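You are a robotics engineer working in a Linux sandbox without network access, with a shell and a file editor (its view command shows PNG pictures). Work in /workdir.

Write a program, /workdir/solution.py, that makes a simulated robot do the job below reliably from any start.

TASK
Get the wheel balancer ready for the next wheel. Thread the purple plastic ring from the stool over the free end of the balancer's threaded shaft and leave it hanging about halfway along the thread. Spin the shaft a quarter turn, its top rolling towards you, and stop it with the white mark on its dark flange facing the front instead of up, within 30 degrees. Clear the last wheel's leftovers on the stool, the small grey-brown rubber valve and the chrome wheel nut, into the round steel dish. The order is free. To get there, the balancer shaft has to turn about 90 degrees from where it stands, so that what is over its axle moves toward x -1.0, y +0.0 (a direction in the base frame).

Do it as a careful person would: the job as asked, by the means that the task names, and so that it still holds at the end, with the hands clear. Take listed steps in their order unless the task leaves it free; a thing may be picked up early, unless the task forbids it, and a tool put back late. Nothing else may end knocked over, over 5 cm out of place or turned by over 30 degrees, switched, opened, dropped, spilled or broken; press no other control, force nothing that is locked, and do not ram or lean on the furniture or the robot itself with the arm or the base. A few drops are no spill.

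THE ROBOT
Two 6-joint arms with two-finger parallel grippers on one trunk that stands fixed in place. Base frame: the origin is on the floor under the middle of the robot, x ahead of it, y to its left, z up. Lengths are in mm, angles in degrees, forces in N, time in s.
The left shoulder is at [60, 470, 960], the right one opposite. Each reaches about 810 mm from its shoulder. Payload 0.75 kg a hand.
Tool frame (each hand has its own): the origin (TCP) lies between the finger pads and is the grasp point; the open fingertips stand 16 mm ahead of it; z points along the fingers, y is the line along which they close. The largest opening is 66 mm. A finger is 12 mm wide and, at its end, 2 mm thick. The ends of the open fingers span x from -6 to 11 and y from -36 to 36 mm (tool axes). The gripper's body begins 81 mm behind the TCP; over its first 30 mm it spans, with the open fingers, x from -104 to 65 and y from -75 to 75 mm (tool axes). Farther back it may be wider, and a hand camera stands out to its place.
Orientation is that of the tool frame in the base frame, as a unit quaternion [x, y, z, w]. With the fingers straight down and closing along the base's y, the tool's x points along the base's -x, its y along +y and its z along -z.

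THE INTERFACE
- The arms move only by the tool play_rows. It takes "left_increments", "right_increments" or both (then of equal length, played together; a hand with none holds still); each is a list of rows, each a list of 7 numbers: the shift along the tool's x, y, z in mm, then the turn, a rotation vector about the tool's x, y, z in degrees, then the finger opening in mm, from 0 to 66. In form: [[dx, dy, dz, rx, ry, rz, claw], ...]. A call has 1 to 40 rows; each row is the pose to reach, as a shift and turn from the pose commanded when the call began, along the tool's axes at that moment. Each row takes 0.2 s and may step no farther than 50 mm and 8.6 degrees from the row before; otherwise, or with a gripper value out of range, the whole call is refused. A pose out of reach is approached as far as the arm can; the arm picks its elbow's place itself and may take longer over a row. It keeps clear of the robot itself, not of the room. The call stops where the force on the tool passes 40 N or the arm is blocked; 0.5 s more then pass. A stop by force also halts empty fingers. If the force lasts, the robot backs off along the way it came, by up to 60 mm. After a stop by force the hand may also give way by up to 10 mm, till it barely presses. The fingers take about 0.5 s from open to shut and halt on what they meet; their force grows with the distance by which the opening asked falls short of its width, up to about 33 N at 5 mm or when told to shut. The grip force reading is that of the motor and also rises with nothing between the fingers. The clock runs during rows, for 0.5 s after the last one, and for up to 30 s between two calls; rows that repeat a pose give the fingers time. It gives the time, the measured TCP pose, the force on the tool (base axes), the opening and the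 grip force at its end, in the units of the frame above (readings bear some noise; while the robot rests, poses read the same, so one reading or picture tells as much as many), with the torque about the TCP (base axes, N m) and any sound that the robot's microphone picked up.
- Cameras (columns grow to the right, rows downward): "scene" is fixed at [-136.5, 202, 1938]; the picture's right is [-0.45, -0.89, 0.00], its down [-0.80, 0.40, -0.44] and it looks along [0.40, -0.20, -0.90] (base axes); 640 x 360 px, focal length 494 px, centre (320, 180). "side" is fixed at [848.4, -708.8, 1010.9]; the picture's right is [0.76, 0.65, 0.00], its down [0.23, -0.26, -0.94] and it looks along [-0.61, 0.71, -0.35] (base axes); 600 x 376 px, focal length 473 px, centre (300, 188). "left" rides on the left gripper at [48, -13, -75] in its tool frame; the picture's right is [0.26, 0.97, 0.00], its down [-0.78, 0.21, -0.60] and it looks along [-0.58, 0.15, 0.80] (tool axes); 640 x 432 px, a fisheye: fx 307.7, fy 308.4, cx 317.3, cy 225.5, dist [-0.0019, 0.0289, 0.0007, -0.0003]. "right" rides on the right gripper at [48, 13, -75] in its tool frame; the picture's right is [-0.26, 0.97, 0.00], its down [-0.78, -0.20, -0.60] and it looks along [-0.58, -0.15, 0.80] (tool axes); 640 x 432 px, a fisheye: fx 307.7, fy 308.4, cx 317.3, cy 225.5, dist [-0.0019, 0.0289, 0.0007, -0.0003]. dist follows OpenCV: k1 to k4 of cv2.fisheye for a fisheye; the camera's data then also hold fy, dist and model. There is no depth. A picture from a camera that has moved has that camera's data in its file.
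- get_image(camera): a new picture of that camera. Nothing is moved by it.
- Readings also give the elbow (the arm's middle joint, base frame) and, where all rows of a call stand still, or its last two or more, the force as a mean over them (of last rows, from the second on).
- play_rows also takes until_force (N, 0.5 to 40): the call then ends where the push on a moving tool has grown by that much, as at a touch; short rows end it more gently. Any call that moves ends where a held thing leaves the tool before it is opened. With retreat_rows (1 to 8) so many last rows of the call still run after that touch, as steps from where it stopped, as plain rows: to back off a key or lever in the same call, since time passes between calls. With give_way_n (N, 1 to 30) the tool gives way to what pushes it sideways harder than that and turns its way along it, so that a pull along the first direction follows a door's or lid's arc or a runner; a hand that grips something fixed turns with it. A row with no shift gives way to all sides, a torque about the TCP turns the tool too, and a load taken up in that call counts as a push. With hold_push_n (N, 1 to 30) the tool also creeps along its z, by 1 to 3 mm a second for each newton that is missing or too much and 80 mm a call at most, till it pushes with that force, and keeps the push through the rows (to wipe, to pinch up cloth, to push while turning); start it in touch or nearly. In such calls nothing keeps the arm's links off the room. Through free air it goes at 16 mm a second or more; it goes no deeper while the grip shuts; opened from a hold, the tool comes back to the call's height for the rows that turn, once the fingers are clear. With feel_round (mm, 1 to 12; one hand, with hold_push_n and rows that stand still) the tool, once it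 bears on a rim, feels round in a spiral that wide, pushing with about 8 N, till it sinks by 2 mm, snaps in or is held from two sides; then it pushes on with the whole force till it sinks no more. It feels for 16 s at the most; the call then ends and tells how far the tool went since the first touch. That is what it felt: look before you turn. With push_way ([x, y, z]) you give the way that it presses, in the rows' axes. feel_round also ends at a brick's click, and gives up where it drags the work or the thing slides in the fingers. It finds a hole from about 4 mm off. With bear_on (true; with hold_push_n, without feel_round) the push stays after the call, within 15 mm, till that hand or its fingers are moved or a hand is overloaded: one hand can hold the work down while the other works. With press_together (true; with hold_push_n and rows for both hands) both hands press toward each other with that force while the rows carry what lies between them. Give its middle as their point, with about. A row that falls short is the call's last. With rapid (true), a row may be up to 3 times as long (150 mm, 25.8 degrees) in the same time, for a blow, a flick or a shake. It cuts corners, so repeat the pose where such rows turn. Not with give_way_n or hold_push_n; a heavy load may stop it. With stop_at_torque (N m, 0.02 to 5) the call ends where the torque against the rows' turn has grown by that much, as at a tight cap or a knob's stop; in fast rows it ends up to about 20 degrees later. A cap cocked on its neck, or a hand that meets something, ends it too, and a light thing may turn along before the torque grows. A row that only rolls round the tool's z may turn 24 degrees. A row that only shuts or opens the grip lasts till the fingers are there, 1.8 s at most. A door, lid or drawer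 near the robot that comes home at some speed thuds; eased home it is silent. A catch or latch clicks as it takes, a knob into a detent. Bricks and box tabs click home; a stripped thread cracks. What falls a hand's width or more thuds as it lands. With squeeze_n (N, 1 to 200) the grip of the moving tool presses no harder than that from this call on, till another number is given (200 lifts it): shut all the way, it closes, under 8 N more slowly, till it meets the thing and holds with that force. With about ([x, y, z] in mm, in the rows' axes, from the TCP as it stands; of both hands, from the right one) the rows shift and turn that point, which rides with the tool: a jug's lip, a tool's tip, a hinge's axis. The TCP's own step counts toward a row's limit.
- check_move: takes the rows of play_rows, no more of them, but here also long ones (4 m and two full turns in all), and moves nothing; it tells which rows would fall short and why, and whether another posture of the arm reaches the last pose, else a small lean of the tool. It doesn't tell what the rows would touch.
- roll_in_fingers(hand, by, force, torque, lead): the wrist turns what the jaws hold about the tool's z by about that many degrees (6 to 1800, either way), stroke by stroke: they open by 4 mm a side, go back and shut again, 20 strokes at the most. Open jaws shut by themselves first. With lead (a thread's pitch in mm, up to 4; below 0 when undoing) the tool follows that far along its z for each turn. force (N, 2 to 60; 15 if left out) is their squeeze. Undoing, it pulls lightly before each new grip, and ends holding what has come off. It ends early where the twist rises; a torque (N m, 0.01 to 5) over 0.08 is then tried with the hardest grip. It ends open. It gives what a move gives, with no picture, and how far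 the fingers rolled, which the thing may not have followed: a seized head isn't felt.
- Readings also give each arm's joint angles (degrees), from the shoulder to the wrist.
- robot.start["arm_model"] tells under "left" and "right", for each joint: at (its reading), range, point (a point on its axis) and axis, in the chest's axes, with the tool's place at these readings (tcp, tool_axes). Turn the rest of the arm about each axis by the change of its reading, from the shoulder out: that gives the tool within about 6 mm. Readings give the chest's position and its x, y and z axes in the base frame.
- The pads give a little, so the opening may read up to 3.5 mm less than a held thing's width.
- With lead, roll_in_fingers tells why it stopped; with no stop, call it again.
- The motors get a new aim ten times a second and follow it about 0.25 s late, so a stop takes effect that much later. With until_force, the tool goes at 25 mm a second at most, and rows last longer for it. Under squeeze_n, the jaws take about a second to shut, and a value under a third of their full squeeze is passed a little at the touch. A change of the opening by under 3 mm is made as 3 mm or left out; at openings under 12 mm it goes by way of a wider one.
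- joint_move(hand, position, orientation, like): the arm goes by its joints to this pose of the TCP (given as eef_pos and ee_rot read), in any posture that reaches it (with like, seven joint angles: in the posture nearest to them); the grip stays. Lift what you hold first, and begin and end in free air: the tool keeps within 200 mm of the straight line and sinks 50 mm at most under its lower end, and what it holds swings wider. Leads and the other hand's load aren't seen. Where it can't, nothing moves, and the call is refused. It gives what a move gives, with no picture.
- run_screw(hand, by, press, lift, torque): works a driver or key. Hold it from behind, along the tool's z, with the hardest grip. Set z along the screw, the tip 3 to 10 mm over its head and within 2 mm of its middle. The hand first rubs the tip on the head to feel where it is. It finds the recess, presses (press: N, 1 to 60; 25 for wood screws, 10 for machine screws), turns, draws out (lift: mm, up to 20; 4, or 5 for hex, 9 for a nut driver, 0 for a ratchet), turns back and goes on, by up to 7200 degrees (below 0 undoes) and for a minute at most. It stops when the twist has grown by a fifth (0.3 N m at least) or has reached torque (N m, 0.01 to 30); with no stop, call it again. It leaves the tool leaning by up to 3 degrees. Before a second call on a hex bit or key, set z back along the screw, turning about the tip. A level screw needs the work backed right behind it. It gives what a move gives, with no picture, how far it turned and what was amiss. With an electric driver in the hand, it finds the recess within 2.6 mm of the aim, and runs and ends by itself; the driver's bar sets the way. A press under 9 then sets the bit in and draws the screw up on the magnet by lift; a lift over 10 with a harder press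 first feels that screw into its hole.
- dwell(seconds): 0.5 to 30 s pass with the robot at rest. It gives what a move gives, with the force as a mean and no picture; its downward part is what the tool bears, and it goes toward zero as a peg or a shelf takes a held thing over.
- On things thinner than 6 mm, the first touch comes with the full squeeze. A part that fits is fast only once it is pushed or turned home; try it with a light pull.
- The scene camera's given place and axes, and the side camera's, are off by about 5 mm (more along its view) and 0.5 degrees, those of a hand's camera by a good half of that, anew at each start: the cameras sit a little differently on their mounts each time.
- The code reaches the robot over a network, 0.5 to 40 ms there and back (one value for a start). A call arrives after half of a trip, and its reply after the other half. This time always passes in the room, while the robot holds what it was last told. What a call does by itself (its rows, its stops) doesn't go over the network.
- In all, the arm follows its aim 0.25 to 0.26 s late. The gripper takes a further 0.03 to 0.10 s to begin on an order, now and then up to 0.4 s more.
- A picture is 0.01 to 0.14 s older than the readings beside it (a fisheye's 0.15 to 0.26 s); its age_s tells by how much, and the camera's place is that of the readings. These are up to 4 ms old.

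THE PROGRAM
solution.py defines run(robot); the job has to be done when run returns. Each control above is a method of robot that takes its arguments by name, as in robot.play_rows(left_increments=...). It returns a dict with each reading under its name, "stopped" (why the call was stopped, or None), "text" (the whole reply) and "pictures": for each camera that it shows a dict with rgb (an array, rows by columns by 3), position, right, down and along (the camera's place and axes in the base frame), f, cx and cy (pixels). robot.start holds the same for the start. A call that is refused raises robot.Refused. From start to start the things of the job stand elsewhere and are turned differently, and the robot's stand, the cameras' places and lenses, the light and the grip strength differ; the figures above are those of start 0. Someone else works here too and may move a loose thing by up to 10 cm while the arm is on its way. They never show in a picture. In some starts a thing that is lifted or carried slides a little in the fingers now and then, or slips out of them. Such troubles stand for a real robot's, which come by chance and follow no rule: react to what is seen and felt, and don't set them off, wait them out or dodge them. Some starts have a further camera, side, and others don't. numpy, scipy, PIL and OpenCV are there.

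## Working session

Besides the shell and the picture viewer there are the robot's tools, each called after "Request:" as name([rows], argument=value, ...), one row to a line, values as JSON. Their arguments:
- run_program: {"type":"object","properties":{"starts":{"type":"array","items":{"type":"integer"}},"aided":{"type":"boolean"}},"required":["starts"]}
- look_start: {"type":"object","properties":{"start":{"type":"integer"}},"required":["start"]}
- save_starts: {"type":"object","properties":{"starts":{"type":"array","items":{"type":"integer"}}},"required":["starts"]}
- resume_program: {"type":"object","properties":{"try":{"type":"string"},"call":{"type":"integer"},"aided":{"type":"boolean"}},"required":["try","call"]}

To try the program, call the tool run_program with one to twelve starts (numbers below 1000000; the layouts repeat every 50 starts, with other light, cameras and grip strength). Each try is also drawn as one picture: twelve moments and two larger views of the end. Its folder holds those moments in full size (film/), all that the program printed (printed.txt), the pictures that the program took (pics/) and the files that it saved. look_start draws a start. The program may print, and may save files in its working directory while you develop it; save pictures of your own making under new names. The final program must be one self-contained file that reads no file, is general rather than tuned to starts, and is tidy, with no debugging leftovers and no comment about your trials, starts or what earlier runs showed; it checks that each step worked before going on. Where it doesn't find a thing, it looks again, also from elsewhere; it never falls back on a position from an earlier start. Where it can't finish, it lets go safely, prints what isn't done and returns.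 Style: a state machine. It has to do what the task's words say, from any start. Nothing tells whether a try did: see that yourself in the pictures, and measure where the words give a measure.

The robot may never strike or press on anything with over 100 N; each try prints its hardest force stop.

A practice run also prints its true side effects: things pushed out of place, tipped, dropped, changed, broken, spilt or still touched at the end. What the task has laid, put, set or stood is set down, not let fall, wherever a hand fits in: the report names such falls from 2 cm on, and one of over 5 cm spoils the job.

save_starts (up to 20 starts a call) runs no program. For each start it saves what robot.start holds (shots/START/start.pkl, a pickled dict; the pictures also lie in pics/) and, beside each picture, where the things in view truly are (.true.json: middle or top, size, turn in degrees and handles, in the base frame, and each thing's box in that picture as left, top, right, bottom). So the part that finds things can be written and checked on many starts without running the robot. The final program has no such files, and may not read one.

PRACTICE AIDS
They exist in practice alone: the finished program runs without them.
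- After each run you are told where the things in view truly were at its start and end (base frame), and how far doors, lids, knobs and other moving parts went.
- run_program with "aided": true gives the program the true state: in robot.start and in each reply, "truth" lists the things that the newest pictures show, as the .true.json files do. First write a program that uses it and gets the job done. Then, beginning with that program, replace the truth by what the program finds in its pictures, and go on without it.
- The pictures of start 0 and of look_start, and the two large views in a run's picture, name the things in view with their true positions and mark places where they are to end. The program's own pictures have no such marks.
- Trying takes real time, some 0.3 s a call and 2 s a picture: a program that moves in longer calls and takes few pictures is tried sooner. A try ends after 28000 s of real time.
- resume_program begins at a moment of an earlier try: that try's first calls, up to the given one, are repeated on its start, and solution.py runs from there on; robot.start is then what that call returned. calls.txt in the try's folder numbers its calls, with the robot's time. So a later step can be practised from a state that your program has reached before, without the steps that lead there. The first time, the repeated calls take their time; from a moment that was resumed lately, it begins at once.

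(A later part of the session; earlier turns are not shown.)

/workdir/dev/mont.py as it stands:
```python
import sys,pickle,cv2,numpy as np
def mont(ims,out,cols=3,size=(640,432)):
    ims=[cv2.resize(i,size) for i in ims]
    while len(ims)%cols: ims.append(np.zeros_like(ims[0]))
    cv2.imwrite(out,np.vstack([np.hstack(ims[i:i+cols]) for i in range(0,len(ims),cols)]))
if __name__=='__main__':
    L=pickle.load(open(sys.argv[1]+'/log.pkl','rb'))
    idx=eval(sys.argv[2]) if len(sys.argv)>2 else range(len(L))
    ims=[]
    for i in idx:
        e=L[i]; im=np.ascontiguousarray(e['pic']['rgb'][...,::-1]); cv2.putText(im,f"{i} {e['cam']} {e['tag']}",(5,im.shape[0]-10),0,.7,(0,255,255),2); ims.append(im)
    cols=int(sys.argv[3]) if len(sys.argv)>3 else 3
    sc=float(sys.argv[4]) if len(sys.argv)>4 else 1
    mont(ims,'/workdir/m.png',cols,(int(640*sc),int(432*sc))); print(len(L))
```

```bash
cd /workdir && cat src/e_shaft.py src/f_plan.py
```

```text
# ---------------------------------------------------------------- seeing the shaft

@dataclass
class Shaft:
    middle: np.ndarray  # Of the thread.
    axis: np.ndarray  # From the free end toward the flange.
    score: float

    def at(self, along):
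        return self.middle + along * self.axis


def ridges(view, points):
    """The thread's ripple along the rows of a 1 mm grid: its phase, and how pure it is."""
    pixels = view.project(points)
    seen = sample(view.clear(8), pixels) > 0.99
    light = np.log(sample(view.rgb.mean(axis=-1), pixels) + 40)
    light = ndimage.gaussian_filter1d(light, THREAD_PITCH / 8, axis=1)
    detail = (light - ndimage.gaussian_filter1d(light, THREAD_PITCH / 3, axis=1)) * seen
    wave = detail * np.exp(-2j * np.pi * np.arange(points.shape[1]) / THREAD_PITCH)
    wave = ndimage.gaussian_filter(wave, (1.2, THREAD_PITCH))
    purity = np.abs(wave) / (np.sqrt(ndimage.gaussian_filter(detail ** 2, (1.2, THREAD_PITCH))) + 0.005)
    return wave / (np.abs(wave) + 1e-9), (purity - 0.3) * seen


def best_band(purity, width, slopes):
    """The score, grid place and slope of the thread-sized band with the purest ripple."""
    half = int(THREAD_LENGTH / 2)
    side, along = np.mgrid[-width // 2 - 22:width // 2 + 23, -half:half + 1]
    bands = []
    for slope in slopes:
        stencil = np.clip(width / 2 + 0.5 - np.abs(side - along * np.tan(np.radians(slope))), 0, 1)
        scores = correlate(purity, (stencil / stencil.sum()).astype(np.float32))
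        bands.append((float(scores.max()), peak(scores), np.tan(np.radians(slope))))
    return max(bands)


def spot_shaft(view):
    """Roughly where the middle of the thread lies, or None."""
    plan = Plan(view, np.array([440.0, 160.0, SHAFT_HEIGHT + 12]), 280, 1.0)
    score, place, _ = best_band(ridges(view, plan.points)[1], 40, np.arange(-8, 9, 2))
    return plan.points[place] + 14 * unit(plan.points[place] - view.position) if score > 0.06 else None


def find_shaft(view, guess):
    """The thread's pose near a guess: sideways from its outline, in depth from its pitch. Or None."""
    shaft = Shaft(guess, LEFT, 0.0)
    side, along = np.mgrid[-55:56, -190:191]
    bulge = np.sqrt(np.maximum((SHAFT_RADIUS - 1) ** 2 - side ** 2, 0))
    lag = int(3 * THREAD_PITCH)
    for slopes in (np.arange(-8, 9, 2), np.arange(-2, 2.1, 0.5), np.arange(-1, 1.1, 0.25), [0.0]):
        offset = view.position - shaft.middle
        distance, toward = norm(across(offset, shaft.axis)), unit(across(offset, shaft.axis))
        sideways = np.cross(toward, shaft.axis)
        points = shaft.at(along[..., None]) + side[..., None] * sideways + bulge[..., None] * toward
        phase, purity = ridges(view, points)
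        score, place, slope = best_band(purity, 2 * int(SHAFT_RADIUS), slopes)
        if score < 0.03:
            return None
        inside = (np.abs(side - side[place] - slope * (along - along[place])) < 14)
        phase = phase * np.maximum(purity, 0) * inside * (np.abs(along - along[place]) < THREAD_LENGTH / 2)
        drifts = np.sum(phase[:, lag:] * np.conj(phase[:, :-lag]), axis=0)
        from_foot = along[0, lag:] - lag / 2 - offset @ shaft.axis
        excess = np.angle(drifts) * THREAD_PITCH / (2 * np.pi * lag) * (distance - SHAFT_RADIUS)
        weights = np.abs(drifts) / np.abs(drifts).max()
        depth, dip = robust_fit(lambda x: weights * (excess - x[0] - 2 * np.radians(x[1]) * from_foot),
                                [10, 0.7], (distance / 25,))
        middle = shaft.at(along[place]) + side[place] * sideways
        scale = 1 + (depth + np.radians(dip) * (along[place] - offset @ shaft.axis)) / distance
        shaft = Shaft(view.position + scale * (middle - view.position),
                      unit(shaft.axis + slope * sideways - np.radians(dip) * toward), score)
    return shaft if shaft.score > 0.08 else None


def find_shaft_end(view, guess):
    """The centre of the shaft's evenly grey end face, seen from near its axis; or None."""
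    plan = Plan(view, guess, 80, 0.7, UP)
    light, discs = brightness(plan), []
    for radius in SHAFT_END_RADIUS * np.arange(0.8, 1.21, 0.05):
        face = disc((radius - 1.5) / plan.step)
        grey = mean_over(plan, light, face)
        unevenness = np.sqrt(np.abs(mean_over(plan, light * light, face) - grey * grey))
        steps = [grey - mean_over(plan, light, arc) for arc in sectors(plan, radius + 0.5, radius + 2.5, 12)]
        scores = np.mean(np.clip(np.nan_to_num(steps), 0, 0.4), axis=0) - 2 * unevenness
        discs.append((best_of(plan, scores, lambda p: np.linalg.norm(p - guess, axis=-1) < 55), radius))
    face, radius = max(discs, key=lambda pair: pair[0].score)
    centre, radius, support = trace_disc(view, face.centre, radius, (6, 4), UP)
    if face.score < 0.05 or support < 0.4:
        return None
    return view.position + (centre - view.position) * SHAFT_END_RADIUS / radius


def round_shaft(degrees):
    """The direction that many degrees from straight up toward the robot."""
    angle = np.radians(np.asarray(degrees, float))[..., None]
    return np.cos(angle) * UP - np.sin(angle) * AHEAD


def find_mark(view, shaft):
    """The white mark's angle from straight up toward the robot, or None."""
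    flange = shaft.at(THREAD_LENGTH / 2 + FLANGE_WIDTH / 2)
    angles = np.arange(-90, 200, np.degrees(1 / FLANGE_RADIUS))
    outward = unit(across(round_shaft(angles), shaft.axis))[:, None]
    points = flange + FLANGE_RADIUS * outward + np.arange(-35, 36.0)[:, None] * shaft.axis
    pixels = view.project(points)
    light = np.log(sample(view.rgb.min(axis=-1), pixels) + 20)
    rows, columns = np.mgrid[-16:17, -16:17]
    around = [(np.abs(a) < 8) & (sign * b > 11) for a, b in ((rows, columns), (columns, rows)) for sign in (-1, 1)]
    surroundings = [correlate(light, (region / region.sum()).astype(np.float32)) for region in around]
    contrast = cv2.blur(light, (5, 5)) - np.max(surroundings, axis=0)
    facing = np.sum(unit(view.position - points) * outward, axis=-1) > 0.25
    contrast *= facing * sample(view.clear(3), pixels)
    contrast[:, :19] = contrast[:, -19:] = 0
    return float(angles[peak(contrast)[0]]) if contrast.max() > 0.7 else None


def find_hanging_ring(view, shaft):
    """How far from the thread's middle the ring hangs on it, or None."""
    region, _ = purple_region(view)
    rays = view.rays(np.argwhere(region)[:, ::-1].astype(float))
    offset, square = shaft.middle - view.position, across(rays, shaft.axis)
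    nearest = rays * (square @ offset / np.sum(square * square, axis=1))[:, None] - offset
    along, aside = nearest @ shaft.axis, nearest @ unit(np.cross(offset, shaft.axis))
    on_thread = (np.abs(along) < THREAD_LENGTH / 2 + 10) & (np.abs(aside) < 2 * RING_LIP)
    if min(np.sum(on_thread & (sign * aside > SHAFT_RADIUS - 4)) for sign in (-1, 1)) < 15:
        return None
    return float(np.median(along[on_thread & (np.abs(aside) > SHAFT_RADIUS)]))


# ---------------------------------------------------------------- planning

DOWN = frame(-UP, LEFT)  # Fingers straight down, the camera on the robot's side.
PAD = np.array([2.0, 0.0, 0.0])  # The middle of the pads, in the tool frame.
RING_IN_PINCH = np.array([2.0, 29.0, 13.0])  # The ring's centre when it is held by its wall.
RING_IN_GRIP = np.array([2.0, 0.0, 37.0])  # The ring's centre when it is held by its faces.


@dataclass(frozen=True)
class Kind:
    """A loose thing's bulk, as upright cylinders along its axis, and how it is gripped."""
    name: str
    radius: float
    height: float
    spread: tuple
    opening: float
    tip_height: float  # Of the fingertips over the seat.
    least_width: float = 0.0

    def feet(self, sighting):
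        axis = AHEAD if sighting.axis is None else sighting.axis
        return sighting.centre + np.multiply.outer(self.spread, axis)

    def outline(self, sighting):
        rims = self.feet(sighting)[:, None] + self.radius * heading(np.arange(0, 360, 45.0))
        return np.vstack([*rims, *(rims + self.height * UP)])


RING = Kind("ring", RING_LIP, RING_HEIGHT, (0,), 26.0, 2.5)
NUT = Kind("wheel nut", NUT_RADIUS, NUT_HEIGHT, (0,), 44.0, 7.0, 12.0)
VALVE = Kind("valve", VALVE_RADIUS, 2 * VALVE_RADIUS, (-13, 0, 13), 34.0, 3.0, 3.0)


def hand_points(opening):
    """Points on the fingers, and points on the gripper's body and the wrist, in the tool frame."""
    fingers = np.vstack([finger_points(opening, side).reshape(-1, 3) for side in (-1, 1)])
    body = list(itertools.product(np.linspace(-104, 65, 6), np.linspace(-75, 75, 6), (-81, -111)))
    wrist = [45 * heading(np.arange(0, 360, 60.0)) + [0, 0, z] for z in (-160, -200, -240)]
    return fingers, np.vstack([body, *wrist])


def corner_gaps(first, second):
    """The distance to a solid corner, from the distances to the planes of its two faces."""
    return np.hypot(np.maximum(first, 0), np.maximum(second, 0)) + np.minimum(np.maximum(first, second), 0)


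def cylinder_gaps(points, foot, radius, height, bore=-np.inf):
    offsets = points - foot
    distance = np.hypot(offsets[..., 0], offsets[..., 1])
    return corner_gaps(np.maximum(bore - distance, distance - radius), offsets[..., 2] - height)


def leaning(yaws, leans):
    """Tool axes for fingers that close along one of the yaws, upright or leaning to any side."""
    tilts = [np.eye(3)] + [turn(lean * heading(way)) for lean in leans for way in np.arange(0, 360, 45.0)]
    return np.array([frame(-UP, heading(yaw)) @ tilt for yaw in yaws for tilt in tilts])


def angle_between(axes, other):
    cosine = (np.einsum("...ij,ij->...", axes, other) - 1) / 2
    return np.degrees(np.arccos(np.clip(cosine, -1, 1)))


def placed(points, positions, axes):
    """Points of the tool frame in the base frame, for each of some poses."""
    return positions[:, None] + points @ axes.transpose(0, 2, 1)


@dataclass
class Room:
    """Where things were last seen."""
    shaft: Shaft = None
    stool: np.ndarray = None  # The centre of the seat's top.
    dish: np.ndarray = None
    on_seat: dict = field(default_factory=dict)
    in_dish: dict = field(default_factory=dict)

    def shift(self, offset, dish_only=False):
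        """Move the dish with its contents, or the stool with all that is on it."""
        self.dish = self.dish + offset
        for sighting in [*self.in_dish.values(), *([] if dish_only else self.on_seat.values())]:
            sighting.centre = sighting.centre + offset
        if not dish_only:
            self.stool = self.stool + offset

    def on_bare_seat(self, points):
        from_stool, from_dish = (np.linalg.norm((points - p)[..., :2], axis=-1) for p in (self.stool, self.dish))
        return (from_stool < STOOL_RADIUS + 10) & (from_dish > DISH_RADIUS)

    def gaps(self, points, but=None):
        """How far points are from the robot's platform, the shaft and what stands on the seat."""
        x, y, z = np.moveaxis(points, -1, 0)
        gaps = [corner_gaps(x - PLATFORM_FRONT - 10, np.maximum(PLATFORM_UNDERSIDE - z, z - PLATFORM_TOP) - 10),
                cylinder_gaps(points, self.dish, DISH_RADIUS + 1, DISH_HEIGHT, DISH_BORE)]
        if self.shaft is not None:
            end = self.shaft.at(-THREAD_LENGTH / 2)
            gaps.append(corner_gaps(np.hypot(x - end[0], z - end[2]) - SHAFT_RADIUS, end[1] - y) - 15)
        for kind, sighting in [*self.on_seat.items(), *self.in_dish.items()]:
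            if kind is not but:
                gaps += [cylinder_gaps(points, foot, kind.radius, kind.height) for foot in kind.feet(sighting)]
        return np.min(gaps, axis=0)

    def hand_gaps(self, positions, axes, opening, but=None):
        """The room that the hand has in each of some poses; its body counts as a little larger."""
        fingers, body = (placed(points, positions, axes) for points in hand_points(opening))
        body_gaps = np.minimum(self.gaps(body), body[..., 2] - self.stool[2]) - 8
        return np.minimum(self.gaps(fingers, but).min(axis=1), body_gaps.min(axis=1))


def best_pose(arm, positions, axes, merits, lifts):
    """The pose with most merit that the arm reaches, along with the given offsets from it."""
    for k in np.argsort(-merits):
        if np.isfinite(merits[k]) and arm.reaches(positions[k] + lifts[k], axes[k]):
            return positions[k], axes[k]
    raise Setback(f"the {arm.side} hand finds no pose with room for it")


def plan_grasp(room, arm, kind, present=None):
    """A pose for gripping a thing on the seat; the present axes are kept if they will do."""
    sighting = room.on_seat[kind]
    if sighting.axis is None:
        yaws = np.arange(0, 360, 15.0)
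    else:
        yaws = np.degrees(np.arctan2(sighting.axis[1], sighting.axis[0])) + np.array([-90, 90, -78, 78, -102, 102])
    axes = leaning(yaws, (7, 14, 21, 28))
    if present is not None:
        axes = np.concatenate([axes, [present]])
    y, z = axes[:, :, 1], axes[:, :, 2]
    positions = sighting.centre + min(kind.height / 2, 12) * UP - axes @ PAD
    if kind is RING:
        positions -= (RING_BORE + RING_WALL) / 2 * unit(across(y, UP))
    lowest = placed(hand_points(kind.opening)[0], positions, axes)[..., 2].min(axis=1)
    positions += z * ((sighting.centre[2] + kind.tip_height - lowest) / z[:, 2])[:, None]
    gaps = np.min([room.hand_gaps(positions - back * z, axes, kind.opening, kind) for back in (0, 35, 80)], axis=0)
    merits = np.where(gaps > -3, 2 * np.minimum(gaps, 6) + np.minimum(gaps, 16), -np.inf)
    merits -= 0.25 * np.degrees(np.arccos(np.minimum(-z[:, 2], 1))) + 25 * np.abs(y[:, 2])
    if sighting.axis is not None:
        merits -= 60 * (y @ sighting.axis) ** 2
    if present is None:
        merits -= 0.01 * angle_between(axes, frame(-UP, np.cross(UP, arm.outward(sighting.centre))))
    else:
        merits -= 0.08 * np.minimum(angle_between(axes, present), 60)
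    return best_pose(arm, positions, axes, merits, np.stack([0 * z, -80 * z, 0 * z + 75 * UP], axis=1))


def plan_set_down(room, arm, load, opening, present=None):
    """A pose that has the load, given as points of the tool frame, just over a free part of the dish's floor."""
    if present is None:
        tilts = [turn(lean * np.cross(arm.outward(room.dish), UP)) for lean in (0, -10, 10, 20, 30)]
        options = [tilt @ turn(yaw * UP) @ arm.axes for tilt in tilts for yaw in np.arange(0, 360, 20.0)]
    else:
        options = [present]
    slots = [radius * heading(way) for radius in ((14, 20, 26) if room.in_dish else (17,))
             for way in np.arange(0, 360, 30.0)]
    axes, slots = (np.array(column) for column in zip(*itertools.product(options, slots)))
    positions = room.dish + slots - axes @ load.mean(axis=0)
    hanging = placed(np.vstack([load, hand_points(opening)[0]]), positions, axes)
    positions[:, 2] += room.dish[2] + DISH_FLOOR + 2 - hanging[..., 2].min(axis=1)
    gaps = np.min([room.hand_gaps(positions + lift * UP, axes, opening) for lift in (0, 55)]
                  + [room.gaps(placed(load, positions, axes)).min(axis=1)], axis=0)
    tilt = np.degrees(np.arccos(np.clip(axes[:, 2] @ arm.axes[2], -1, 1)))
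    merits = np.where(gaps > -6, 2 * np.minimum(gaps, 4) + np.minimum(gaps, 12), -np.inf)
    merits -= 0.3 * tilt + 0.04 * angle_between(axes, arm.axes)
    if present is not None:
        merits -= 0.1 * np.linalg.norm(positions - arm.position, axis=1)
    return best_pose(arm, positions, axes, merits, np.tile([0 * UP, 75 * UP], (len(axes), 1, 1)))


def plan_hand_over(room, left, right, ring):
    """Over the seat: the right hand's pose for offering the ring, given in its tool frame, and the left's for taking it."""
    held = frame(-ring.normal, LEFT)
    for height, aside, ahead, slope in itertools.product((135, 165, 200), (70, 100, 130), (0, 35, 70), (40, 30, 50)):
        centre = room.stool + [ahead, aside, height]
        giving, taking = turn(slope * AHEAD) @ DOWN @ held.T, turn((slope - 90) * AHEAD) @ DOWN
        poses = (centre - giving @ ring.centre, giving), (centre - taking @ RING_IN_GRIP, taking)
        if all(room.hand_gaps(np.array([p, p - 70 * a[:, 2]]), np.array([a, a]), 50).min() > 20
               and arm.reaches([p + 12 * a[:, 2], p - 70 * a[:, 2]], a) for arm, (p, a) in zip((right, left), poses)):
            return poses
    raise Setback("the hands find no place to meet")


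def plan_threading(arm, shaft):
    """Axes that have the ring as square to the shaft as the arm can reach all along the way."""
    end = shaft.at(-THREAD_LENGTH / 2)
    way = [end + [20, -60, 0], end + [20, -60, 110], shaft.middle, shaft.at(-60)]
    for askew, slope in itertools.product((0, 5, 10, 15), (35, 42, 28)):
        axes = turn(-askew * AHEAD) @ turn(-slope * LEFT) @ DOWN
        positions = np.array(way) - axes @ RING_IN_GRIP
        clear = (positions - WRIST_LENGTH * axes[:, 2])[:, 0].min() > PLATFORM_FRONT + 35
        if clear and arm.reaches(positions, axes):
            return axes
    raise Setback("the shaft's end is out of reach")
```

```bash
cd /workdir && cat src/g_job.py dev/rec.py build.sh
```

```text
# ---------------------------------------------------------------- the job

class State(enum.Enum):
    CHOOSE = "choose"
    LOCATE_SHAFT = "locate_shaft"
    GAUGE_SHAFT = "gauge_shaft"
    TURN_SHAFT = "turn_shaft"
    SURVEY_STOOL = "survey_stool"
    PICK = "pick"
    HAND_OVER = "hand_over"
    THREAD_RING = "thread_ring"
    SET_DOWN = "set_down"
    RECOVER = "recover"
    FINISH = "finish"
    DONE = "done"


MARK = "mark"
GOALS = {MARK: "the white mark is not turned to the front",
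         RING: "the ring does not hang halfway along the thread",
         VALVE: "the valve is not in the dish",
         NUT: "the wheel nut is not in the dish"}
ATTEMPTS = 5
MARK_GOAL, MARK_TOLERANCE = 90.0, 12.0
TRAVEL_HEIGHT = STOOL_HEIGHT + 170


class Job:
    """The state machine. Each state is a method that does one step, checks it and names the next state."""

    def __init__(self, robot):
        self.link = Link(robot)
        self.left, self.right = Arm(self.link, "left"), Arm(self.link, "right")
        self.room = Room()
        self.goal, self.attempts, self.met = None, dict.fromkeys(GOALS, 0), set()
        self.mark = None  # Degrees from straight up toward the robot; None until it is measured anew.
        self.surveyed, self.surveys = False, 0
        self.load = None  # What the right hand holds, in its tool frame.

    def run(self):
        state = State.CHOOSE
        while state is not State.DONE:
            try:
                state = getattr(self, state.value)()
            except Setback as setback:
                print(f"Setback in {state.name}: {setback}")
                state = {State.RECOVER: State.CHOOSE, State.FINISH: State.DONE}.get(state, State.RECOVER)
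        for goal, shortfall in GOALS.items():
            if goal not in self.met:
                print(f"Not done: {shortfall}.")

    # ------------------------------------------------------------ steering

    def choose(self):
        self.goal = next((g for g in GOALS if g not in self.met and self.attempts[g] < ATTEMPTS), None)
        if self.goal is None:
            return State.FINISH
        if self.goal in (MARK, RING) and self.room.shaft is None:
            return State.LOCATE_SHAFT
        if self.goal is MARK:
            return State.GAUGE_SHAFT if self.mark is None else State.TURN_SHAFT
        return State.PICK if self.surveyed else State.SURVEY_STOOL

    def recover(self):
        self.attempts[self.goal] += 1
        self.mark, self.surveyed = None, False
        for arm in (self.left, self.right):
            arm.grip(max(arm.opening, 30))
            self.rise(arm)
        self.left.swing(*self.left.home)
        return State.CHOOSE

    def finish(self):
        for arm in (self.left, self.right):
            self.rise(arm)
            arm.swing(*arm.home)
        return State.DONE

    @staticmethod
    def rise(arm):
        """Back the hand out along its fingers, then take it up to where it can swing freely."""
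        if arm.position[2] < TRAVEL_HEIGHT - 15:
            arm.move(arm.position - 25 * arm.axes[:, 2], hold=0, learn=False)
            arm.move(at_height(arm.position, max(arm.position[2], TRAVEL_HEIGHT)), hold=1)

    # ------------------------------------------------------------ the shaft

    def locate_shaft(self):
        arm = self.left
        arm.look()
        for ahead, aside in ((0, 0), (40, 70), (-20, -70)):
            arm.swing(np.array([295.0 + ahead, 165.0 + aside, 960.0]), turn(-20 * LEFT) @ DOWN)
            view = arm.look()
            rough = spot_shaft(view)
            shaft = None if rough is None else find_shaft(view, rough)
            if shaft is not None:
                break
        else:
            raise Setback("the shaft is not in sight")
        middle, axes = at_height(shaft.middle, SHAFT_HEIGHT), turn(180 * UP) @ DOWN
        arm.swing(middle + 120 * UP, axes)
        for height in (100, 60):
            arm.move(middle + height * UP, axes)
            shaft = find_shaft(arm.look(), middle)
            if shaft is None:
                raise Setback("the thread is not where it was seen")
            middle = shaft.at((middle - shaft.middle) @ shaft.axis)
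        self.room.shaft = Shaft(middle, LEFT, shaft.score)
        arm.move(middle + 120 * UP, axes)
        return State.CHOOSE

    def gauge_shaft(self):
        """Read the mark's angle, and the ring's place if it hangs on the thread."""
        arm, known = self.left, self.room.shaft
        for degrees in (45, 25, 65):
            arm.swing(*arm.viewpoint(known.at(90) + 260 * round_shaft(degrees), known.at(110), LEFT, 15))
            view = arm.look()
            shaft = find_shaft(view, known.middle)
            self.mark = None if shaft is None else find_mark(view, shaft)
            if self.mark is not None:
                break
        else:
            raise Setback("the white mark is not in sight")
        self.met -= {MARK, RING}
        if abs(self.mark - MARK_GOAL) < MARK_TOLERANCE:
            self.met.add(MARK)
        along = find_hanging_ring(view, shaft)
        if along is not None and abs(along) < 25:
            self.met.add(RING)
        return State.CHOOSE

    def turn_shaft(self):
        """Pinch the flange near its rim and draw it round along an arc over the top."""
        arm, stroke = self.left, np.clip(MARK_GOAL - self.mark, -95, 95)
        hub = self.room.shaft.at((THREAD_LENGTH + FLANGE_WIDTH) / 2) - DOWN @ PAD
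        arc = (FLANGE_RADIUS - 9) * round_shaft(stroke * (arm.eased(abs(stroke) / 4) - 0.5))
        start = (FLANGE_RADIUS - 9) * round_shaft(-stroke / 2)
        arm.grip(WIDE_OPEN)
        arm.swing(hub + start + 90 * UP, DOWN)
        arm.move(hub + start + 60 * UP, DOWN)
        view = arm.look()
        shaft = find_shaft(view, self.room.shaft.middle)
        if shaft is None:
            raise Setback("the thread is not where it was seen")
        flange = shaft.at((THREAD_LENGTH + FLANGE_WIDTH) / 2)
        hub[1] = flange[1] + (flange - arm.position) @ across(shaft.axis, LEFT)
        arm.settle(hub + start, DOWN, tolerance=3, pace=12)
        arm.grip(0)
        if abs(arm.opening - FLANGE_WIDTH) > 7:
            raise Setback("the fingers do not have the flange")
        hub[1] = arm.position[1]
        arm.follow([(hub + point, DOWN) for point in arc], learn=False)
        arm.grip(WIDE_OPEN)
        arm.move(arm.position + 90 * UP)
        self.attempts[MARK] += 1
        return State.GAUGE_SHAFT

    # ------------------------------------------------------------ the stool

    def survey_stool(self):
        """Find the seat, the dish and the loose things, from another side each time."""
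        arm, room = self.right, self.room
        sides = ([-120, 0, 440], [-60, -110, 360], [-130, 70, 360], [-20, 0, 340])
        seat = spot_stool(arm.look()) if room.stool is None else room.stool
        if seat is None:
            seat = np.array([430.0, -260.0, STOOL_HEIGHT])
        self.rise(arm)
        for _ in range(len(sides) + 1):
            arm.swing(*arm.viewpoint(seat + sides[self.surveys % len(sides)], seat, LEFT, 22))
            view = arm.look()
            found = find_stool(view)
            if found is not None and norm(found - seat) > 70:
                seat = found
                continue
            self.surveys += 1
            dish = None if found is None else find_dish(view, found)
            if dish is None:
                continue
            if room.dish is not None:
                room.shift(dish - room.dish)
            room.stool, room.dish = found, dish
            sightings = {kind: self.sight(view, kind, found, STOOL_RADIUS + 10)
                         for kind in (RING, VALVE, NUT) if kind not in self.met}
            room.on_seat = {kind: sighting for kind, sighting in sightings.items() if sighting is not None}
            if self.goal in room.on_seat:
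                self.surveyed = True
                return State.CHOOSE
        raise Setback(f"the {self.goal.name} is not in sight")

    def sight(self, view, kind, centre, reach):
        """A thing on the seat within reach of a point, or None."""
        def allowed(points):
            return self.room.on_bare_seat(points) & (np.linalg.norm((points - centre)[..., :2], axis=-1) < reach)

        if kind is RING:
            ring = find_ring(view, UP, 6, centre + RING_HEIGHT / 2 * UP)
            if ring is None or abs(ring.centre[2] - centre[2]) > 0.15 * norm(ring.centre - view.position):
                return None
            sighting = Sighting(ring.centre - RING_HEIGHT / 2 * UP, ring.quality)
            if norm(ring.centre - view.position) > 200:
                sighting.centre = view.on_plane(view.project(sighting.centre), centre[2])
            return sighting if allowed(sighting.centre) else None
        finder, least = (find_valve, 0.25) if kind is VALVE else (find_standing_nut, 0.35 if reach > 100 else 0.55)
        sighting = finder(view, centre, reach, allowed)
        return sighting if sighting.score > least else None

    def update_dish(self, view):
        dish = find_dish(view, self.room.stool)
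        if dish is not None:
            self.room.shift(dish - self.room.dish, dish_only=True)
        return dish is not None

    def pick(self):
        """Close in on the thing, looking again at each stage; grip it, lift it and check that it came along."""
        arm, room, kind = self.right, self.room, self.goal
        far, near = 80.0, kind.height + 14 - kind.tip_height
        position, axes = plan_grasp(room, arm, kind)
        self.rise(arm)
        arm.grip(kind.opening)
        arm.swing(at_height(position - far * axes[:, 2], TRAVEL_HEIGHT), axes)
        stand_off = far
        for _ in range(8):
            arm.follow(arm.route(position - stand_off * axes[:, 2], axes))
            view, expected = arm.look(), room.on_seat[kind].centre
            sighting = self.sight(view, kind, expected, 75)
            if sighting is None:
                raise Setback(f"the {kind.name} is no longer where it was seen")
            moved = sighting.centre - expected
            room.shift(moved if norm(moved) < 35 else moved * UP)
            room.on_seat[kind] = sighting
            if stand_off == far:
                self.update_dish(view)
            present, (position, axes) = axes, plan_grasp(room, arm, kind, axes)
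            aside, twist = norm(across(position - arm.position, axes[:, 2])), angle_between(axes, present)
            if stand_off == near and aside < 5 and twist < 8:
                break
            if stand_off == near and (aside > 20 or twist > 25):
                arm.move(arm.position - (far - near) * present[:, 2])
            stand_off = near if aside < 20 and twist < 25 else far
        else:
            raise Setback(f"the hand does not get over the {kind.name}")
        arm.settle(position, axes, tolerance=2.5, pace=6)
        arm.grip(0)
        outline = kind.outline(room.on_seat.pop(kind))
        self.load = (outline - position) @ axes
        arm.move(at_height(arm.position, position[2] + DISH_HEIGHT + 16), pace=12)
        if kind is RING:
            self.load = self.ring_in_pinch()
            return State.HAND_OVER
        self.check_load()
        return State.SET_DOWN

    def check_load(self):
        if self.right.opening < self.goal.least_width:
            raise Setback(f"the {self.goal.name} is not between the fingers")

    def set_down(self):
        """Carry the part low over the rim, lower it to the dish's floor and let go."""
        arm, room, kind = self.right, self.room, self.goal
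        opening = arm.opening + 12
        position, axes = plan_set_down(room, arm, self.load, opening)
        for _ in range(4):
            arm.follow(arm.route(position + (DISH_HEIGHT - DISH_FLOOR + 14) * UP, axes))
            self.check_load()
            if not self.update_dish(arm.look()):
                raise Setback("the dish is no longer where it was seen")
            position, axes = plan_set_down(room, arm, self.load, opening, axes)
            if norm(across(position - arm.position, UP)) < 6:
                break
        arm.settle(position, axes, tolerance=3, pace=8)
        self.check_load()
        arm.grip(opening)
        centre = position + axes @ self.load.mean(axis=0)
        room.in_dish[kind] = Sighting(at_height(centre, room.dish[2] + DISH_FLOOR), 1.0, unit(across(axes[:, 0], UP)))
        arm.move(arm.position + 75 * UP, pace=12)
        self.met.add(kind)
        return State.CHOOSE

    # ------------------------------------------------------------ the ring

    def ring_in_pinch(self):
        """The ring in the right hand's tool frame."""
        view = self.right.look()
        ring = find_ring(view, -view.tool_axes[:, 2], 25, view.from_tool(RING_IN_PINCH))
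        if ring is None or norm(view.to_tool(ring.centre) - RING_IN_PINCH) > 22:
            raise Setback("the ring is not between the fingers")
        return Ring(view.to_tool(ring.centre), ring.normal @ view.tool_axes, ring.quality)

    def hand_over(self):
        """The left hand takes the ring by its faces, which leaves its bore free."""
        left, right = self.left, self.right
        giving, (position, axes) = plan_hand_over(self.room, left, right, self.load)
        right.follow(right.route(*giving))
        held = self.ring_in_pinch()
        centre = right.position + right.axes @ held.centre
        left.grip(50)
        left.swing(position - 70 * axes[:, 2], axes)
        stand_off = 50.0
        for _ in range(8):
            left.move(centre - axes @ RING_IN_GRIP - stand_off * axes[:, 2], axes, pace=12)
            view = left.look()
            ring = find_ring(view, right.axes @ held.normal, 10, centre)
            if ring is None or norm(ring.centre - centre) > 35:
                raise Setback("the ring is not in the right hand")
            centre = ring.centre
            miss = view.to_tool(centre) - RING_IN_GRIP
            if stand_off == 0 and np.all(np.abs(miss) < [3, 4, 2]):
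                break
            stand_off = 22.0 if stand_off > 22 else 0.0
        left.grip(0)
        if abs(left.opening - RING_HEIGHT) > 5:
            raise Setback("the left hand does not have the ring")
        right.grip(RING.opening)
        right.move(right.position - 60 * right.axes[:, 2])
        return State.THREAD_RING

    def thread_ring(self):
        """The left hand brings the ring onto the shaft while the right camera looks through it."""
        left, right, shaft = self.left, self.right, self.room.shaft
        axes = plan_threading(left, shaft)
        end = shaft.at(-THREAD_LENGTH / 2)
        left.follow(left.route(end + [0, -50, 100] - axes @ RING_IN_GRIP, axes))
        for eye in ([-50, -220, 48], [-20, -240, 60], [-70, -200, 60]):
            right.swing(*right.viewpoint(end + eye, end, -AHEAD, 18))
            seen_end = find_shaft_end(right.look(), end)
            if seen_end is not None:
                break
        else:
            raise Setback("the shaft's end is not in sight")
        bias = -3.0 * across(axes[:, 2], LEFT)
        position, expected = end - 50 * LEFT - axes @ RING_IN_GRIP, seen_end - 50 * LEFT
        gap = 50.0
        for _ in range(8):
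            left.move(position, axes, pace=12)
            ring = find_ring(right.look(), -axes[:, 1], 15, expected)
            if ring is None or left.opening < RING_HEIGHT - 5:
                raise Setback("the ring is not in the left hand")
            aside = norm(across(seen_end + bias - ring.centre, LEFT))
            if gap == 12 and aside < 2.5:
                break
            if aside < 8 or gap > 26:
                gap = 26.0 if gap > 26 else 12.0
            expected = seen_end + bias - gap * LEFT
            position = left.position + expected - ring.centre
        else:
            raise Setback("the ring does not line up with the shaft")
        position = left.position + seen_end + bias - ring.centre
        left.move(position + 25 * LEFT, axes, pace=6)
        right.look()
        left.move(position + THREAD_LENGTH / 2 * LEFT, axes, pace=10)
        right.look()
        left.grip(36)
        left.move(left.position - 90 * axes[:, 2])
        right.swing(*right.home)
        self.attempts[RING] += 1
        return State.GAUGE_SHAFT


def run(robot):
    Job(robot).run()


# ---- development recorder
import pickle as _pickle, sys as _sys, time as _time
np.set_printoptions(precision=1, suppress=True, linewidth=170)
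_NAMES={'ring':'purple hub ring','wheel nut':'chrome wheel nut','valve':'perished snap-in valve'}
def _say(*a):
    open('log.txt','a').write(' '.join(str(x) for x in a)+'\n')
def _where():
    f=_sys._getframe(1); o=''
    while f:
        if f.f_code.co_name in [s.value for s in State] and isinstance(f.f_locals.get('self'),Job):
            g=f.f_locals['self'].goal; return f"{f.f_code.co_name} {getattr(g,'name',g)} {f.f_locals.get('stand_off',f.f_locals.get('gap',''))}"
        f=f.f_back
    return o
class Rec:
    def __init__(s, robot):
        s._r = robot; s.start = robot.start; s.Refused = robot.Refused; s.log = []; s.last = robot.start; s.truth = {}; s.n=0
        s.note(robot.start)
    def note(s, r):
        for t in r.get('truth') or []: s.truth[t['name']] = t
    def get_image(s, camera):
        r = s._r.get_image(camera=camera); s.note(r); s.n+=1
        s.log.append(dict(tag=_where(), cam=camera, truth=dict(s.truth), seen=[t['name'] for t in r.get('truth') or []], mount=_job.right.mount.shift if camera=='right' else _job.left.mount.shift,
                          r={k: v for k, v in s.last.items() if k not in ('pictures', 'truth', 'text', 'arm_model')}))
        _pickle.dump(s.log, open('meta.pkl', 'wb'))
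        _say(s.n,'LOOK',camera,_where(),{k[-4:]:(t['centre'],t.get('tilt')) for k,t in s.truth.items() if k in _NAMES.values() and k in s.log[-1]['seen'] and _NAMES.get(getattr(_job.goal,'name',0))==k})
        return r
    def __getattr__(s, n):
        def f(**k):
            s.n+=1; s.last = getattr(s._r, n)(**k); s.note(s.last)
            if s.last['stopped']: _say(s.n,'STOP', s.last['t'], s.last['stopped'])
            t=[l for l in s.last['text'].split('\n') if 'sound' in l or 'hear' in l]
            if t: _say(s.n,t)
            return s.last
        return f
_play=Arm.play; _moves=[]
def _logged(s,aims,*a,**k):
    j0=s.joints; _play(s,aims,*a,**k)
    _moves.append(dict(side=s.side,j0=j0,aims=[s.inverse(*a,s.joints)[0] for a in aims[-1:]],j=s.joints,claw=s.claw,F=s.reading('wrist_force')))
    _pickle.dump(_moves,open('moves.pkl','wb'))
Arm.play=_logged
_follow=Arm.follow
def _f(s,poses,*a,**k):
    _follow(s,poses,*a,**k); _say(s.link.robot.n,' ',s.side[0],'at',s.position,'err',s.position-poses[-1][0],'F',s.reading('wrist_force').round(),'w',s.opening,'j',s.joints.round())
Arm.follow=_f
_grip=Arm.grip
def _g(s,o,*a,**k):
    _grip(s,o,*a,**k); _say(s.link.robot.n,' ',s.side[0],'grip',o,'->',s.opening,s.reading('finger_force'),'F',s.reading('wrist_force').round())
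Arm.grip=_g
def _wrap(n):
    f=globals()[n]
    def g(*a,**k):
        t=_time.process_time(); r=f(*a,**k); x=''
        if n=='find_ring' and r: x=f'tool {a[0].to_tool(r.centre)} n {r.normal@a[0].tool_axes*57}'
        if n.startswith('plan_') and isinstance(r,tuple) and isinstance(r[0],np.ndarray): _say('     ',n,r[0],'y',r[1][:,1]*57,'z',r[1][:,2]*57,f'{_time.process_time()-t:.1f}s'); return r
        _say('     ',n,str(r).replace('array','').replace('np.float64','').replace('\n','')[:230],x,f'{_time.process_time()-t:.1f}s'); return r
    globals()[n]=g
for _n in list(globals()):
    if _n.startswith(('find_','plan_')): _wrap(_n)
def run(robot):
    global _job
    _job=Job(Rec(robot))
    if 'PREPARE' in globals(): PREPARE(_job)
    _job.run(); _say('mounts',_job.left.mount.shift,_job.right.mount.shift)
#!/bin/bash
# build.sh [dev [extra]]
cd /workdir
if [ -z "$1" ]; then cat src/*.py > solution.py; else cat src/*.py dev/rec.py $2 > solution.py; fi
python3 -c "import solution" && rm -rf __pycache__ && wc -l solution.py
```

View /workdir/start0/pics/000_side.png

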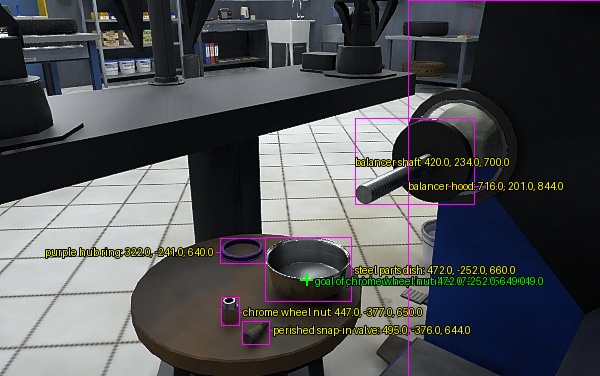

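View /workdir/start0/pics/000_scene.png

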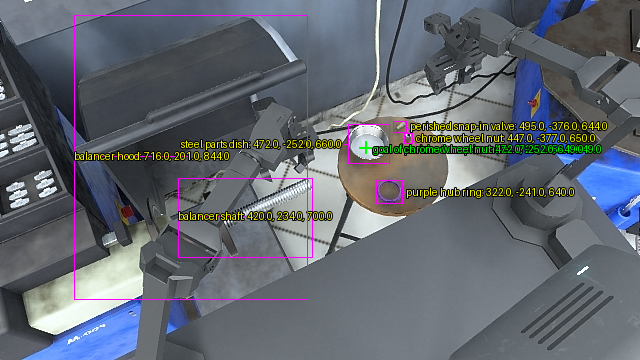

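```bash
cd /workdir && cat dev/ds.py; ls runs | tail -30; ls runs/012_start2; cat runs/012_start2/log.txt | cut -c1-220 | head -120
```

```text
import sys,glob,json,pickle,os,cv2,numpy as np
sys.path.insert(0,'/workdir/dev')
from mont import mont
np.set_printoptions(precision=1, suppress=True, linewidth=190)
def source(*parts):
    import types
    m=types.ModuleType('sol'); sys.modules['sol']=m
    files=sorted(glob.glob('/workdir/src/*.py'))
    if parts: files=[f for f in files if os.path.basename(f)[0] in parts]
    for f in files: exec(compile(open(f).read(),f,'exec'),m.__dict__)
    return m
def entries(run):
    M=pickle.load(open(run+'/meta.pkl','rb'))
    F=[f for f in sorted(glob.glob(run+'/pics/*.png'),key=lambda f:int(os.path.basename(f).split('_')[0])) if not os.path.basename(f).startswith('000_')]
    for e,f in zip(M,F): e['file']=f; e['run']=os.path.basename(run)
    return M[:len(F)]
def everything(pattern,tag=None,cam=None):
    out=[]
    for p in pattern.split(','):
      for r in sorted(glob.glob('/workdir/runs/'+p),key=lambda r:(r.split('/')[-1][:3],int(r.split('start')[-1].split('_')[0]))):
        if os.path.exists(r+'/meta.pkl'):
            out+=[e for e in entries(r) if (tag is None or any(t in e['tag'] for t in tag.split('|'))) and (cam is None or e['cam']==cam)]
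    return out
def picture(e):
    d=json.load(open(e['file'][:-4]+'.json')); d['rgb']=cv2.imread(e['file'])[...,::-1].copy(); return d
def view(S,e):
    from scipy.spatial.transform import Rotation
    r=e['r']; c=e['cam']
    return S.View(picture(e),np.array(r[c+'_eef_pos'],float),Rotation.from_quat(r[c+'_ee_rot']).as_matrix(),float(r[c+'_width']))
def bgr(e,label=True):
    im=cv2.imread(e['file'])
    if label: cv2.putText(im,f"{e['run']} {os.path.basename(e['file'])[:3]} {e['tag']}",(40,425),0,.55,(0,255,255),1)
    return im
def dots(im,px,col=(0,255,0),r=0):
    for u,v in np.asarray(px).reshape(-1,2):
        if np.isfinite(u+v) and abs(u)<1e4 and abs(v)<1e4: cv2.circle(im,(int(round(u)),int(round(v))),r,col,-1)
if __name__=='__main__':
    E=everything(sys.argv[1],sys.argv[2] if len(sys.argv)>2 and sys.argv[2] else None)
    if len(sys.argv)>5: E=eval('E['+sys.argv[5]+']')
    cols=int(sys.argv[3]) if len(sys.argv)>3 else 3; sc=float(sys.argv[4]) if len(sys.argv)>4 else 1
    mont([bgr(e) for e in E],'/workdir/m.png',cols,(int(640*sc),int(432*sc))); print(len(E))
007_start0
008_start0
008_start1
009_start10
009_start11
009_start12
009_start13
009_start2
009_start3
009_start4
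009_start5
009_start6
009_start7
009_start8
009_start9
010_start0
010_start1
010_start2
011_start0
011_start10
011_start2
011_start3
011_start4
011_start5
011_start6
011_start7
011_start8
011_start9
012_start2
012_start4
calls.txt
film
film.png
log.txt
meta.pkl
moves.pkl
pics
printed.txt
solution.py
1 LOOK left locate_shaft mark  {}
3 LOOK left locate_shaft mark  {}
      find_shaft Shaft(middle=([377.2, 105.4, 701.8]), axis=([-0.,  1.,  0.]), score=0.23676854372024536)  0.1s
5   l at [375.1 108.  796. ] err [-2.1  2.6 -4. ] F [-12.  13.   3.] w 65.9 j [  49.   38.   85.   -0.   58. -131.]
6 LOOK left locate_shaft mark  {}
      find_shaft Shaft(middle=([374.1, 101. , 697.1]), axis=([-0.,  1.,  0.]), score=0.2425711303949356)  0.1s
7   l at [373.  107.6 753.7] err [-1.   2.2 -3.5] F [ 2. -4.  4.] w 65.9 j [  49.   42.   86.   -0.   51. -131.]
8 LOOK left locate_shaft mark  {}
      find_shaft Shaft(middle=([370. ,  97.2, 697.8]), axis=([0., 1., 0.]), score=0.1763385683298111)  0.1s
9   l at [368.  106.3 808. ] err [-2.1  0.9 -9.9] F [ 7. -8. -6.] w 65.9 j [  50.   36.   85.    0.   59. -131.]
11 LOOK left gauge_shaft mark  {}
      find_shaft Shaft(middle=([377.9,  95.2, 701.6]), axis=([-0.,  1.,  0.]), score=0.19962738454341888)  0.1s
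      find_mark -1.5098516409062341  0.0s
      find_hanging_ring None  0.0s
12   l grip 66.0 -> 65.9 0.0 F [  6. -12.  -6.]
14   l at [431.7 241.6 814.5] err [1.6 1.2 0.1] F [ 4. -3.  5.] w 65.9 j [32. 29. 98. -0. 53. 32.]
15 LOOK left turn_shaft mark  {}
      find_shaft None  0.1s
16   l grip 65.9 -> 65.9 0.1 F [ 5. -3.  6.]
17   r grip 65.9 -> 65.9 0.0 F [-1. -0. -0.]
20 LOOK left gauge_shaft mark  {}
      find_shaft Shaft(middle=([374.3,  98.6, 699.4]), axis=([-0.,  1., -0.]), score=0.20020751655101776)  0.1s
      find_mark -7.876049364582045  0.0s
      find_hanging_ring None  0.0s
21   l grip 66.0 -> 65.9 0.1 F [  5. -12.  -5.]
23   l at [435.2 238.4 817.3] err [ 3.4 -2.   4.7] F [-8.  4.  5.] w 65.9 j [32. 29. 97.  0. 53. 31.]
24 LOOK left turn_shaft mark  {}
      find_shaft None  0.0s
25   l grip 65.9 -> 65.9 0.1 F [-9.  4.  3.]
26   r grip 65.9 -> 65.9 0.0 F [0. 1. 1.]
29 LOOK left gauge_shaft mark  {}
      find_shaft Shaft(middle=([375. , 100.7, 700.1]), axis=([-0.,  1., -0.]), score=0.19729410111904144)  0.1s
      find_mark -5.32957027511172  0.0s
      find_hanging_ring None  0.0s
30   l grip 66.0 -> 65.9 0.2 F [  5. -11.  -6.]
32   l at [431.3 240.2 809.8] err [-0.5 -0.2 -2.8] F [ 3. -2.  6.] w 65.9 j [32. 29. 98. -0. 53. 32.]
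33 LOOK left turn_shaft mark  {}
      find_shaft None  0.1s
34   l grip 65.9 -> 65.9 0.1 F [ 4. -3.  5.]
35   r grip 65.9 -> 65.9 0.1 F [-0.  1. -0.]
38 LOOK left gauge_shaft mark  {}
      find_shaft Shaft(middle=([374.2,  98.7, 699.5]), axis=([-0.,  1., -0.]), score=0.2130507230758667)  0.1s
      find_mark -6.6028098198468825  0.0s
      find_hanging_ring None  0.0s
39   l grip 66.0 -> 65.9 0.1 F [  6. -12.  -5.]
41   l at [433.3 242.1 813.3] err [1.5 1.7 0.7] F [ 4. -3.  6.] w 65.9 j [31. 29. 98. -0. 52. 32.]
42 LOOK left turn_shaft mark  {}
      find_shaft None  0.0s
43   l grip 65.9 -> 65.9 0.1 F [ 3. -3.  5.]
44   r grip 65.9 -> 65.9 0.1 F [-1.  2.  0.]
47 LOOK left gauge_shaft mark  {}
      find_shaft Shaft(middle=([375.2,  98.9, 701.3]), axis=([-0.,  1.,  0.]), score=0.20011115074157715)  0.1s
      find_mark -0.8732318685386531  0.0s
      find_hanging_ring None  0.0s
48   l grip 66.0 -> 65.9 0.0 F [  5. -12.  -6.]
50   l at [429.  240.3 815.7] err [-0.8 -0.1  1. ] F [ 4. -4.  5.] w 65.9 j [32. 28. 98. -0. 53. 32.]
51 LOOK left turn_shaft mark  {}
      find_shaft None  0.1s
52   l grip 65.9 -> 65.9 0.1 F [ 4. -3.  5.]
53   r grip 65.9 -> 65.9 0.2 F [0. 1. 0.]
55 LOOK right survey_stool ring  {'ring': ([299.0, -239.0, 640.0], 0)}
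57 LOOK right survey_stool ring  {'ring': ([299.0, -239.0, 640.0], 0)}
      find_stool [ 345.3 -289.3  635. ]  0.0s
59 LOOK right survey_stool ring  {'ring': ([299.0, -239.0, 640.0], 0)}
      find_stool [ 345.8 -298.7  635. ]  0.0s
      find_dish [ 412.8 -233.2  635. ]  0.1s
      find_ring Ring(centre=([ 295.7, -237.1,  639.3]), normal=([ 0., -0.,  1.]), quality=(1.0)) tool [-77.5  20.6 345.3] n [  6.2   4.3 -56.5] 0.4s
      find_valve Sighting(centre=([ 251.8, -329.6,  635. ]), score=0.5492985248565674, axis=([ 0.9, -0.5,  0. ]))  0.9s
      find_standing_nut Sighting(centre=([ 411.3, -325.7,  635. ]), score=0.7495951652526855, axis=None)  0.1s
      plan_grasp [ 313.3 -263.6  653.5] y [-28.5  49.4   0. ] z [  0.   0. -57.] 0.1s
60   r grip 26.0 -> 26.0 0.0 F [9. 8. 2.]
62   r at [ 308.4 -266.7  730.6] err [-4.9 -3.1 -2.9] F [-0. -1.  6.] w 26.0 j [ 39.  27. 126.   0.  27.   9.]
63 LOOK right pick ring 80.0 {'ring': ([299.0, -239.0, 640.0], 0)}
      find_ring Ring(centre=([ 300.3, -238.9,  640.2]), normal=([-0., -0.,  1.]), quality=(1.0)) tool [-8.  28.2 90.3] n [  0.9  -0.1 -57. ] 0.3s
      find_dish [ 417.4 -236.5  635.7]  0.1s
      plan_grasp [ 317.9 -265.4  654.2] y [-28.5  49.4   0. ] z [  0.   0. -57.] 0.1s
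64   r at [ 317.  -267.2  672.7] err [-0.9 -1.8 -2. ] F [-9. -6.  9.] w 26.0 j [ 38.  39. 123.   0.  19.   8.]
65 LOOK right pick ring 20.5 {'ring': ([299.0, -239.0, 640.0], 0)}
      find_ring Ring(centre=([ 299.7, -238.9,  640.1]), normal=([-0., -0.,  1.]), quality=(0.9730769230769231)) tool [ 0.9 33.1 32.7] n [  0.5   0.2 -57. ] 0.3s
      plan_grasp [ 317.3 -265.4  654.1] y [-28.5  49.4   0. ] z [  0.   0. -57.] 0.1s
66   r at [ 316.8 -265.2  654.3] err [-0.5  0.2  0.2] F [-7. -7. 10.] w 26.0 j [ 39.  42. 122.  -1.  16.   9.]
67   r grip 0 -> 0.0 32.1 F [-4. -2.  7.]
68   r at [ 315.8 -265.2  718.6] err [-1.2 -0.9 -1.5] F [  9.   8. -12.] w 0.0 j [ 39.  30. 125.   1.  25.   8.]
69 LOOK right pick ring 20.5 {'ring': ([301.0, -239.0, 705.0], 0)}
      find_ring Ring(centre=([ 300.5, -238.6,  704.2]), normal=([-0.,  0.,  1.]), quality=(0.9693791564818137)) tool [-0.1 30.6 14.5] n [  0.1   0.4 -57. ] 0.5s
      plan_hand_over ((([ 349.6, -234.3,  767.6]), ([[-1. ,  0. , -0. ],       [-0. ,  0.9,  0.5],       [ 0. ,  0.5, -0.9]])), (([ 351.7, -168.5,  789.1]), ([[-1. ,  0. ,  0. ],       [ 0. ,  0.5, -0.9],       [ 0. , -0
70   r at [ 351.9 -234.2  767.4] err [ 2.3  0.1 -0.2] F [ 8.  4. -8.] w 0.0 j [ 25.  25. 127.  65.  30. -33.]
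71 LOOK right hand_over ring  {'ring': ([353.0, -198.0, 772.0], 31)}
      find_ring Ring(centre=([ 352.2, -201.9,  772.2]), normal=([-0. , -0.5,  0.9]), quality=(0.85)) tool [-0.3 30.3 12. ] n [  2.4   2.1 -56.9] 0.5s
72   l grip 50 -> 50.0 0.0 F [-6. 14. -2.]
74   l at [ 350.8 -123.3  806.7] err [-3.4  3.3 -9. ] F [-10.  17.   6.] w 50.0 j [ 55.  53.  75. -87. -30. 158.]
75 LOOK left hand_over ring 50.0 {'ring': ([353.0, -197.0, 773.0], 31)}
      find_ring Ring(centre=([ 347.3, -197.1,  766. ]), normal=([ 0. , -0.5,  0.9]), quality=(0.9923076923076923)) tool [ 3.  -2.7 84.2] n [  0.2 -57.    0.7] 0.5s
76   l at [ 349.3 -145.2  793.3] err [ 0.   0.8 -2.2] F [-10.  17.   7.] w 50.0 j [ 57.  58.  68. -89. -28. 161.]
77 LOOK left hand_over ring 22.0 {'ring': ([353.0, -197.0, 773.0], 31)}
      find_ring Ring(centre=([ 347.4, -197. ,  767. ]), normal=([ 0. , -0.5,  0.9]), quality=(0.9961538461538462)) tool [ 1.8 -3.6 58. ] n [ -0.1 -57.    0.3] 0.4s
78   l at [ 349.2 -164.   782. ] err [-0.2  1.  -3.5] F [-9. 16.  8.] w 50.0 j [ 58.  62.  61. -93. -28. 166.]
79 LOOK left hand_over ring 0.0 {'ring': ([353.0, -197.0, 773.0], 31)}
      find_ring Ring(centre=([ 347. , -198.2,  767.1]), normal=([ 0. , -0.5,  0.9]), quality=(0.9692307692307692)) tool [ 2.1 -4.3 37.1] n [ -0.3 -57.    0.2] 0.5s
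80   l at [ 347.9 -165.9  783.1] err [-1.1  0.2 -2.5] F [-2.  6. -2.] w 50.0 j [ 58.  62.  60. -93. -27. 166.]
81 LOOK left hand_over ring 0.0 {'ring': ([353.0, -197.0, 773.0], 31)}
      find_ring Ring(centre=([ 347.9, -199.2,  766. ]), normal=([ 0. , -0.5,  0.9]), quality=(0.9923076923076923)) tool [-0.1 -2.  37.4] n [ -0.6 -57.    1.2] 0.5s
82   l grip 0 -> 7.8 33.3 F [-0.  2. -1.]
83   r grip 26.0 -> 26.0 0.1 F [ 1.  1. -1.]
84   r at [ 350.5 -264.3  818.4] err [-1.5  0.2 -0.8] F [12.  5. -9.] w 26.0 j [ 20.  15. 129.  52.  37. -23.]
      plan_threading [[-0.8  0.   0.6] [-0.1  1.  -0.1] [-0.6 -0.2 -0.8]]  0.0s
85   l at [349.6 -63.  828.1] err [-0.9  1.1 -0.8] F [-8. 23.  2.] w 7.8 j [ 71.  48.  67. 141. -51. -84.]
87 LOOK right thread_ring ring  {'ring': ([372.0, -61.0, 798.0], 81)}
      find_shaft_end [364.2 -28.5 704.1]  0.7s
88   l at [351.7 -65.4 730.6] err [ 1.2 -1.3  1.7] F [-4.  8.  6.] w 7.8 j [ 71.  59.  65. 134. -43. -75.]
89 LOOK right thread_ring ring 50.0 {'ring': ([375.0, -64.0, 702.0], 81)}
      find_ring Ring(centre=([369.4, -66.1, 704.9]), normal=([ 0. , -1. ,  0.1]), quality=(0.8002328444320866)) tool [-12.5 -22.6 100.4] n [ 24.1  -6.6 -51.2] 0.4s
90   l at [343.7 -50.2 724.9] err [-1.1  3.6 -7.3] F [  8. -22. -10.] w 7.8 j [ 71.  58.  70. 133. -42. -72.]
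91 LOOK right thread_ring ring 26.0 {'ring': ([367.0, -48.0, 696.0], 82)}
      find_ring Ring(centre=([362.2, -50.4, 700.5]), normal=([ 0. , -1. ,  0.1]), quality=(0.8889161145374191)) tool [-16.5 -13.9 115.4] n [ 22.   -7.8 -52. ] 0.5s
92   l at [344.3 -39.6 728.1] err [ 0.3  0.7 -2.8] F [  6. -21. -11.] w 7.8 j [ 70.  55.  74. 131. -40. -71.]
93 LOOK right thread_ring ring 12.0 {'ring': ([367.0, -37.0, 699.0], 82)}
      find_ring Ring(centre=([363.1, -41. , 704. ]), normal=([ 0. , -1. ,  0.1]), quality=(0.8812479436255893)) tool [-24.4 -13.9 121.6] n [ 21.8  -8.  -52.1] 0.5s
94   l at [342.9 -37.7 729.2] err [-0.8  1.4 -1.4] F [  8. -21. -11.] w 7.8 j [ 71.  55.  75. 131. -40. -70.]
95 LOOK right thread_ring ring 12.0 {'ring': ([366.0, -36.0, 700.0], 82)}
```

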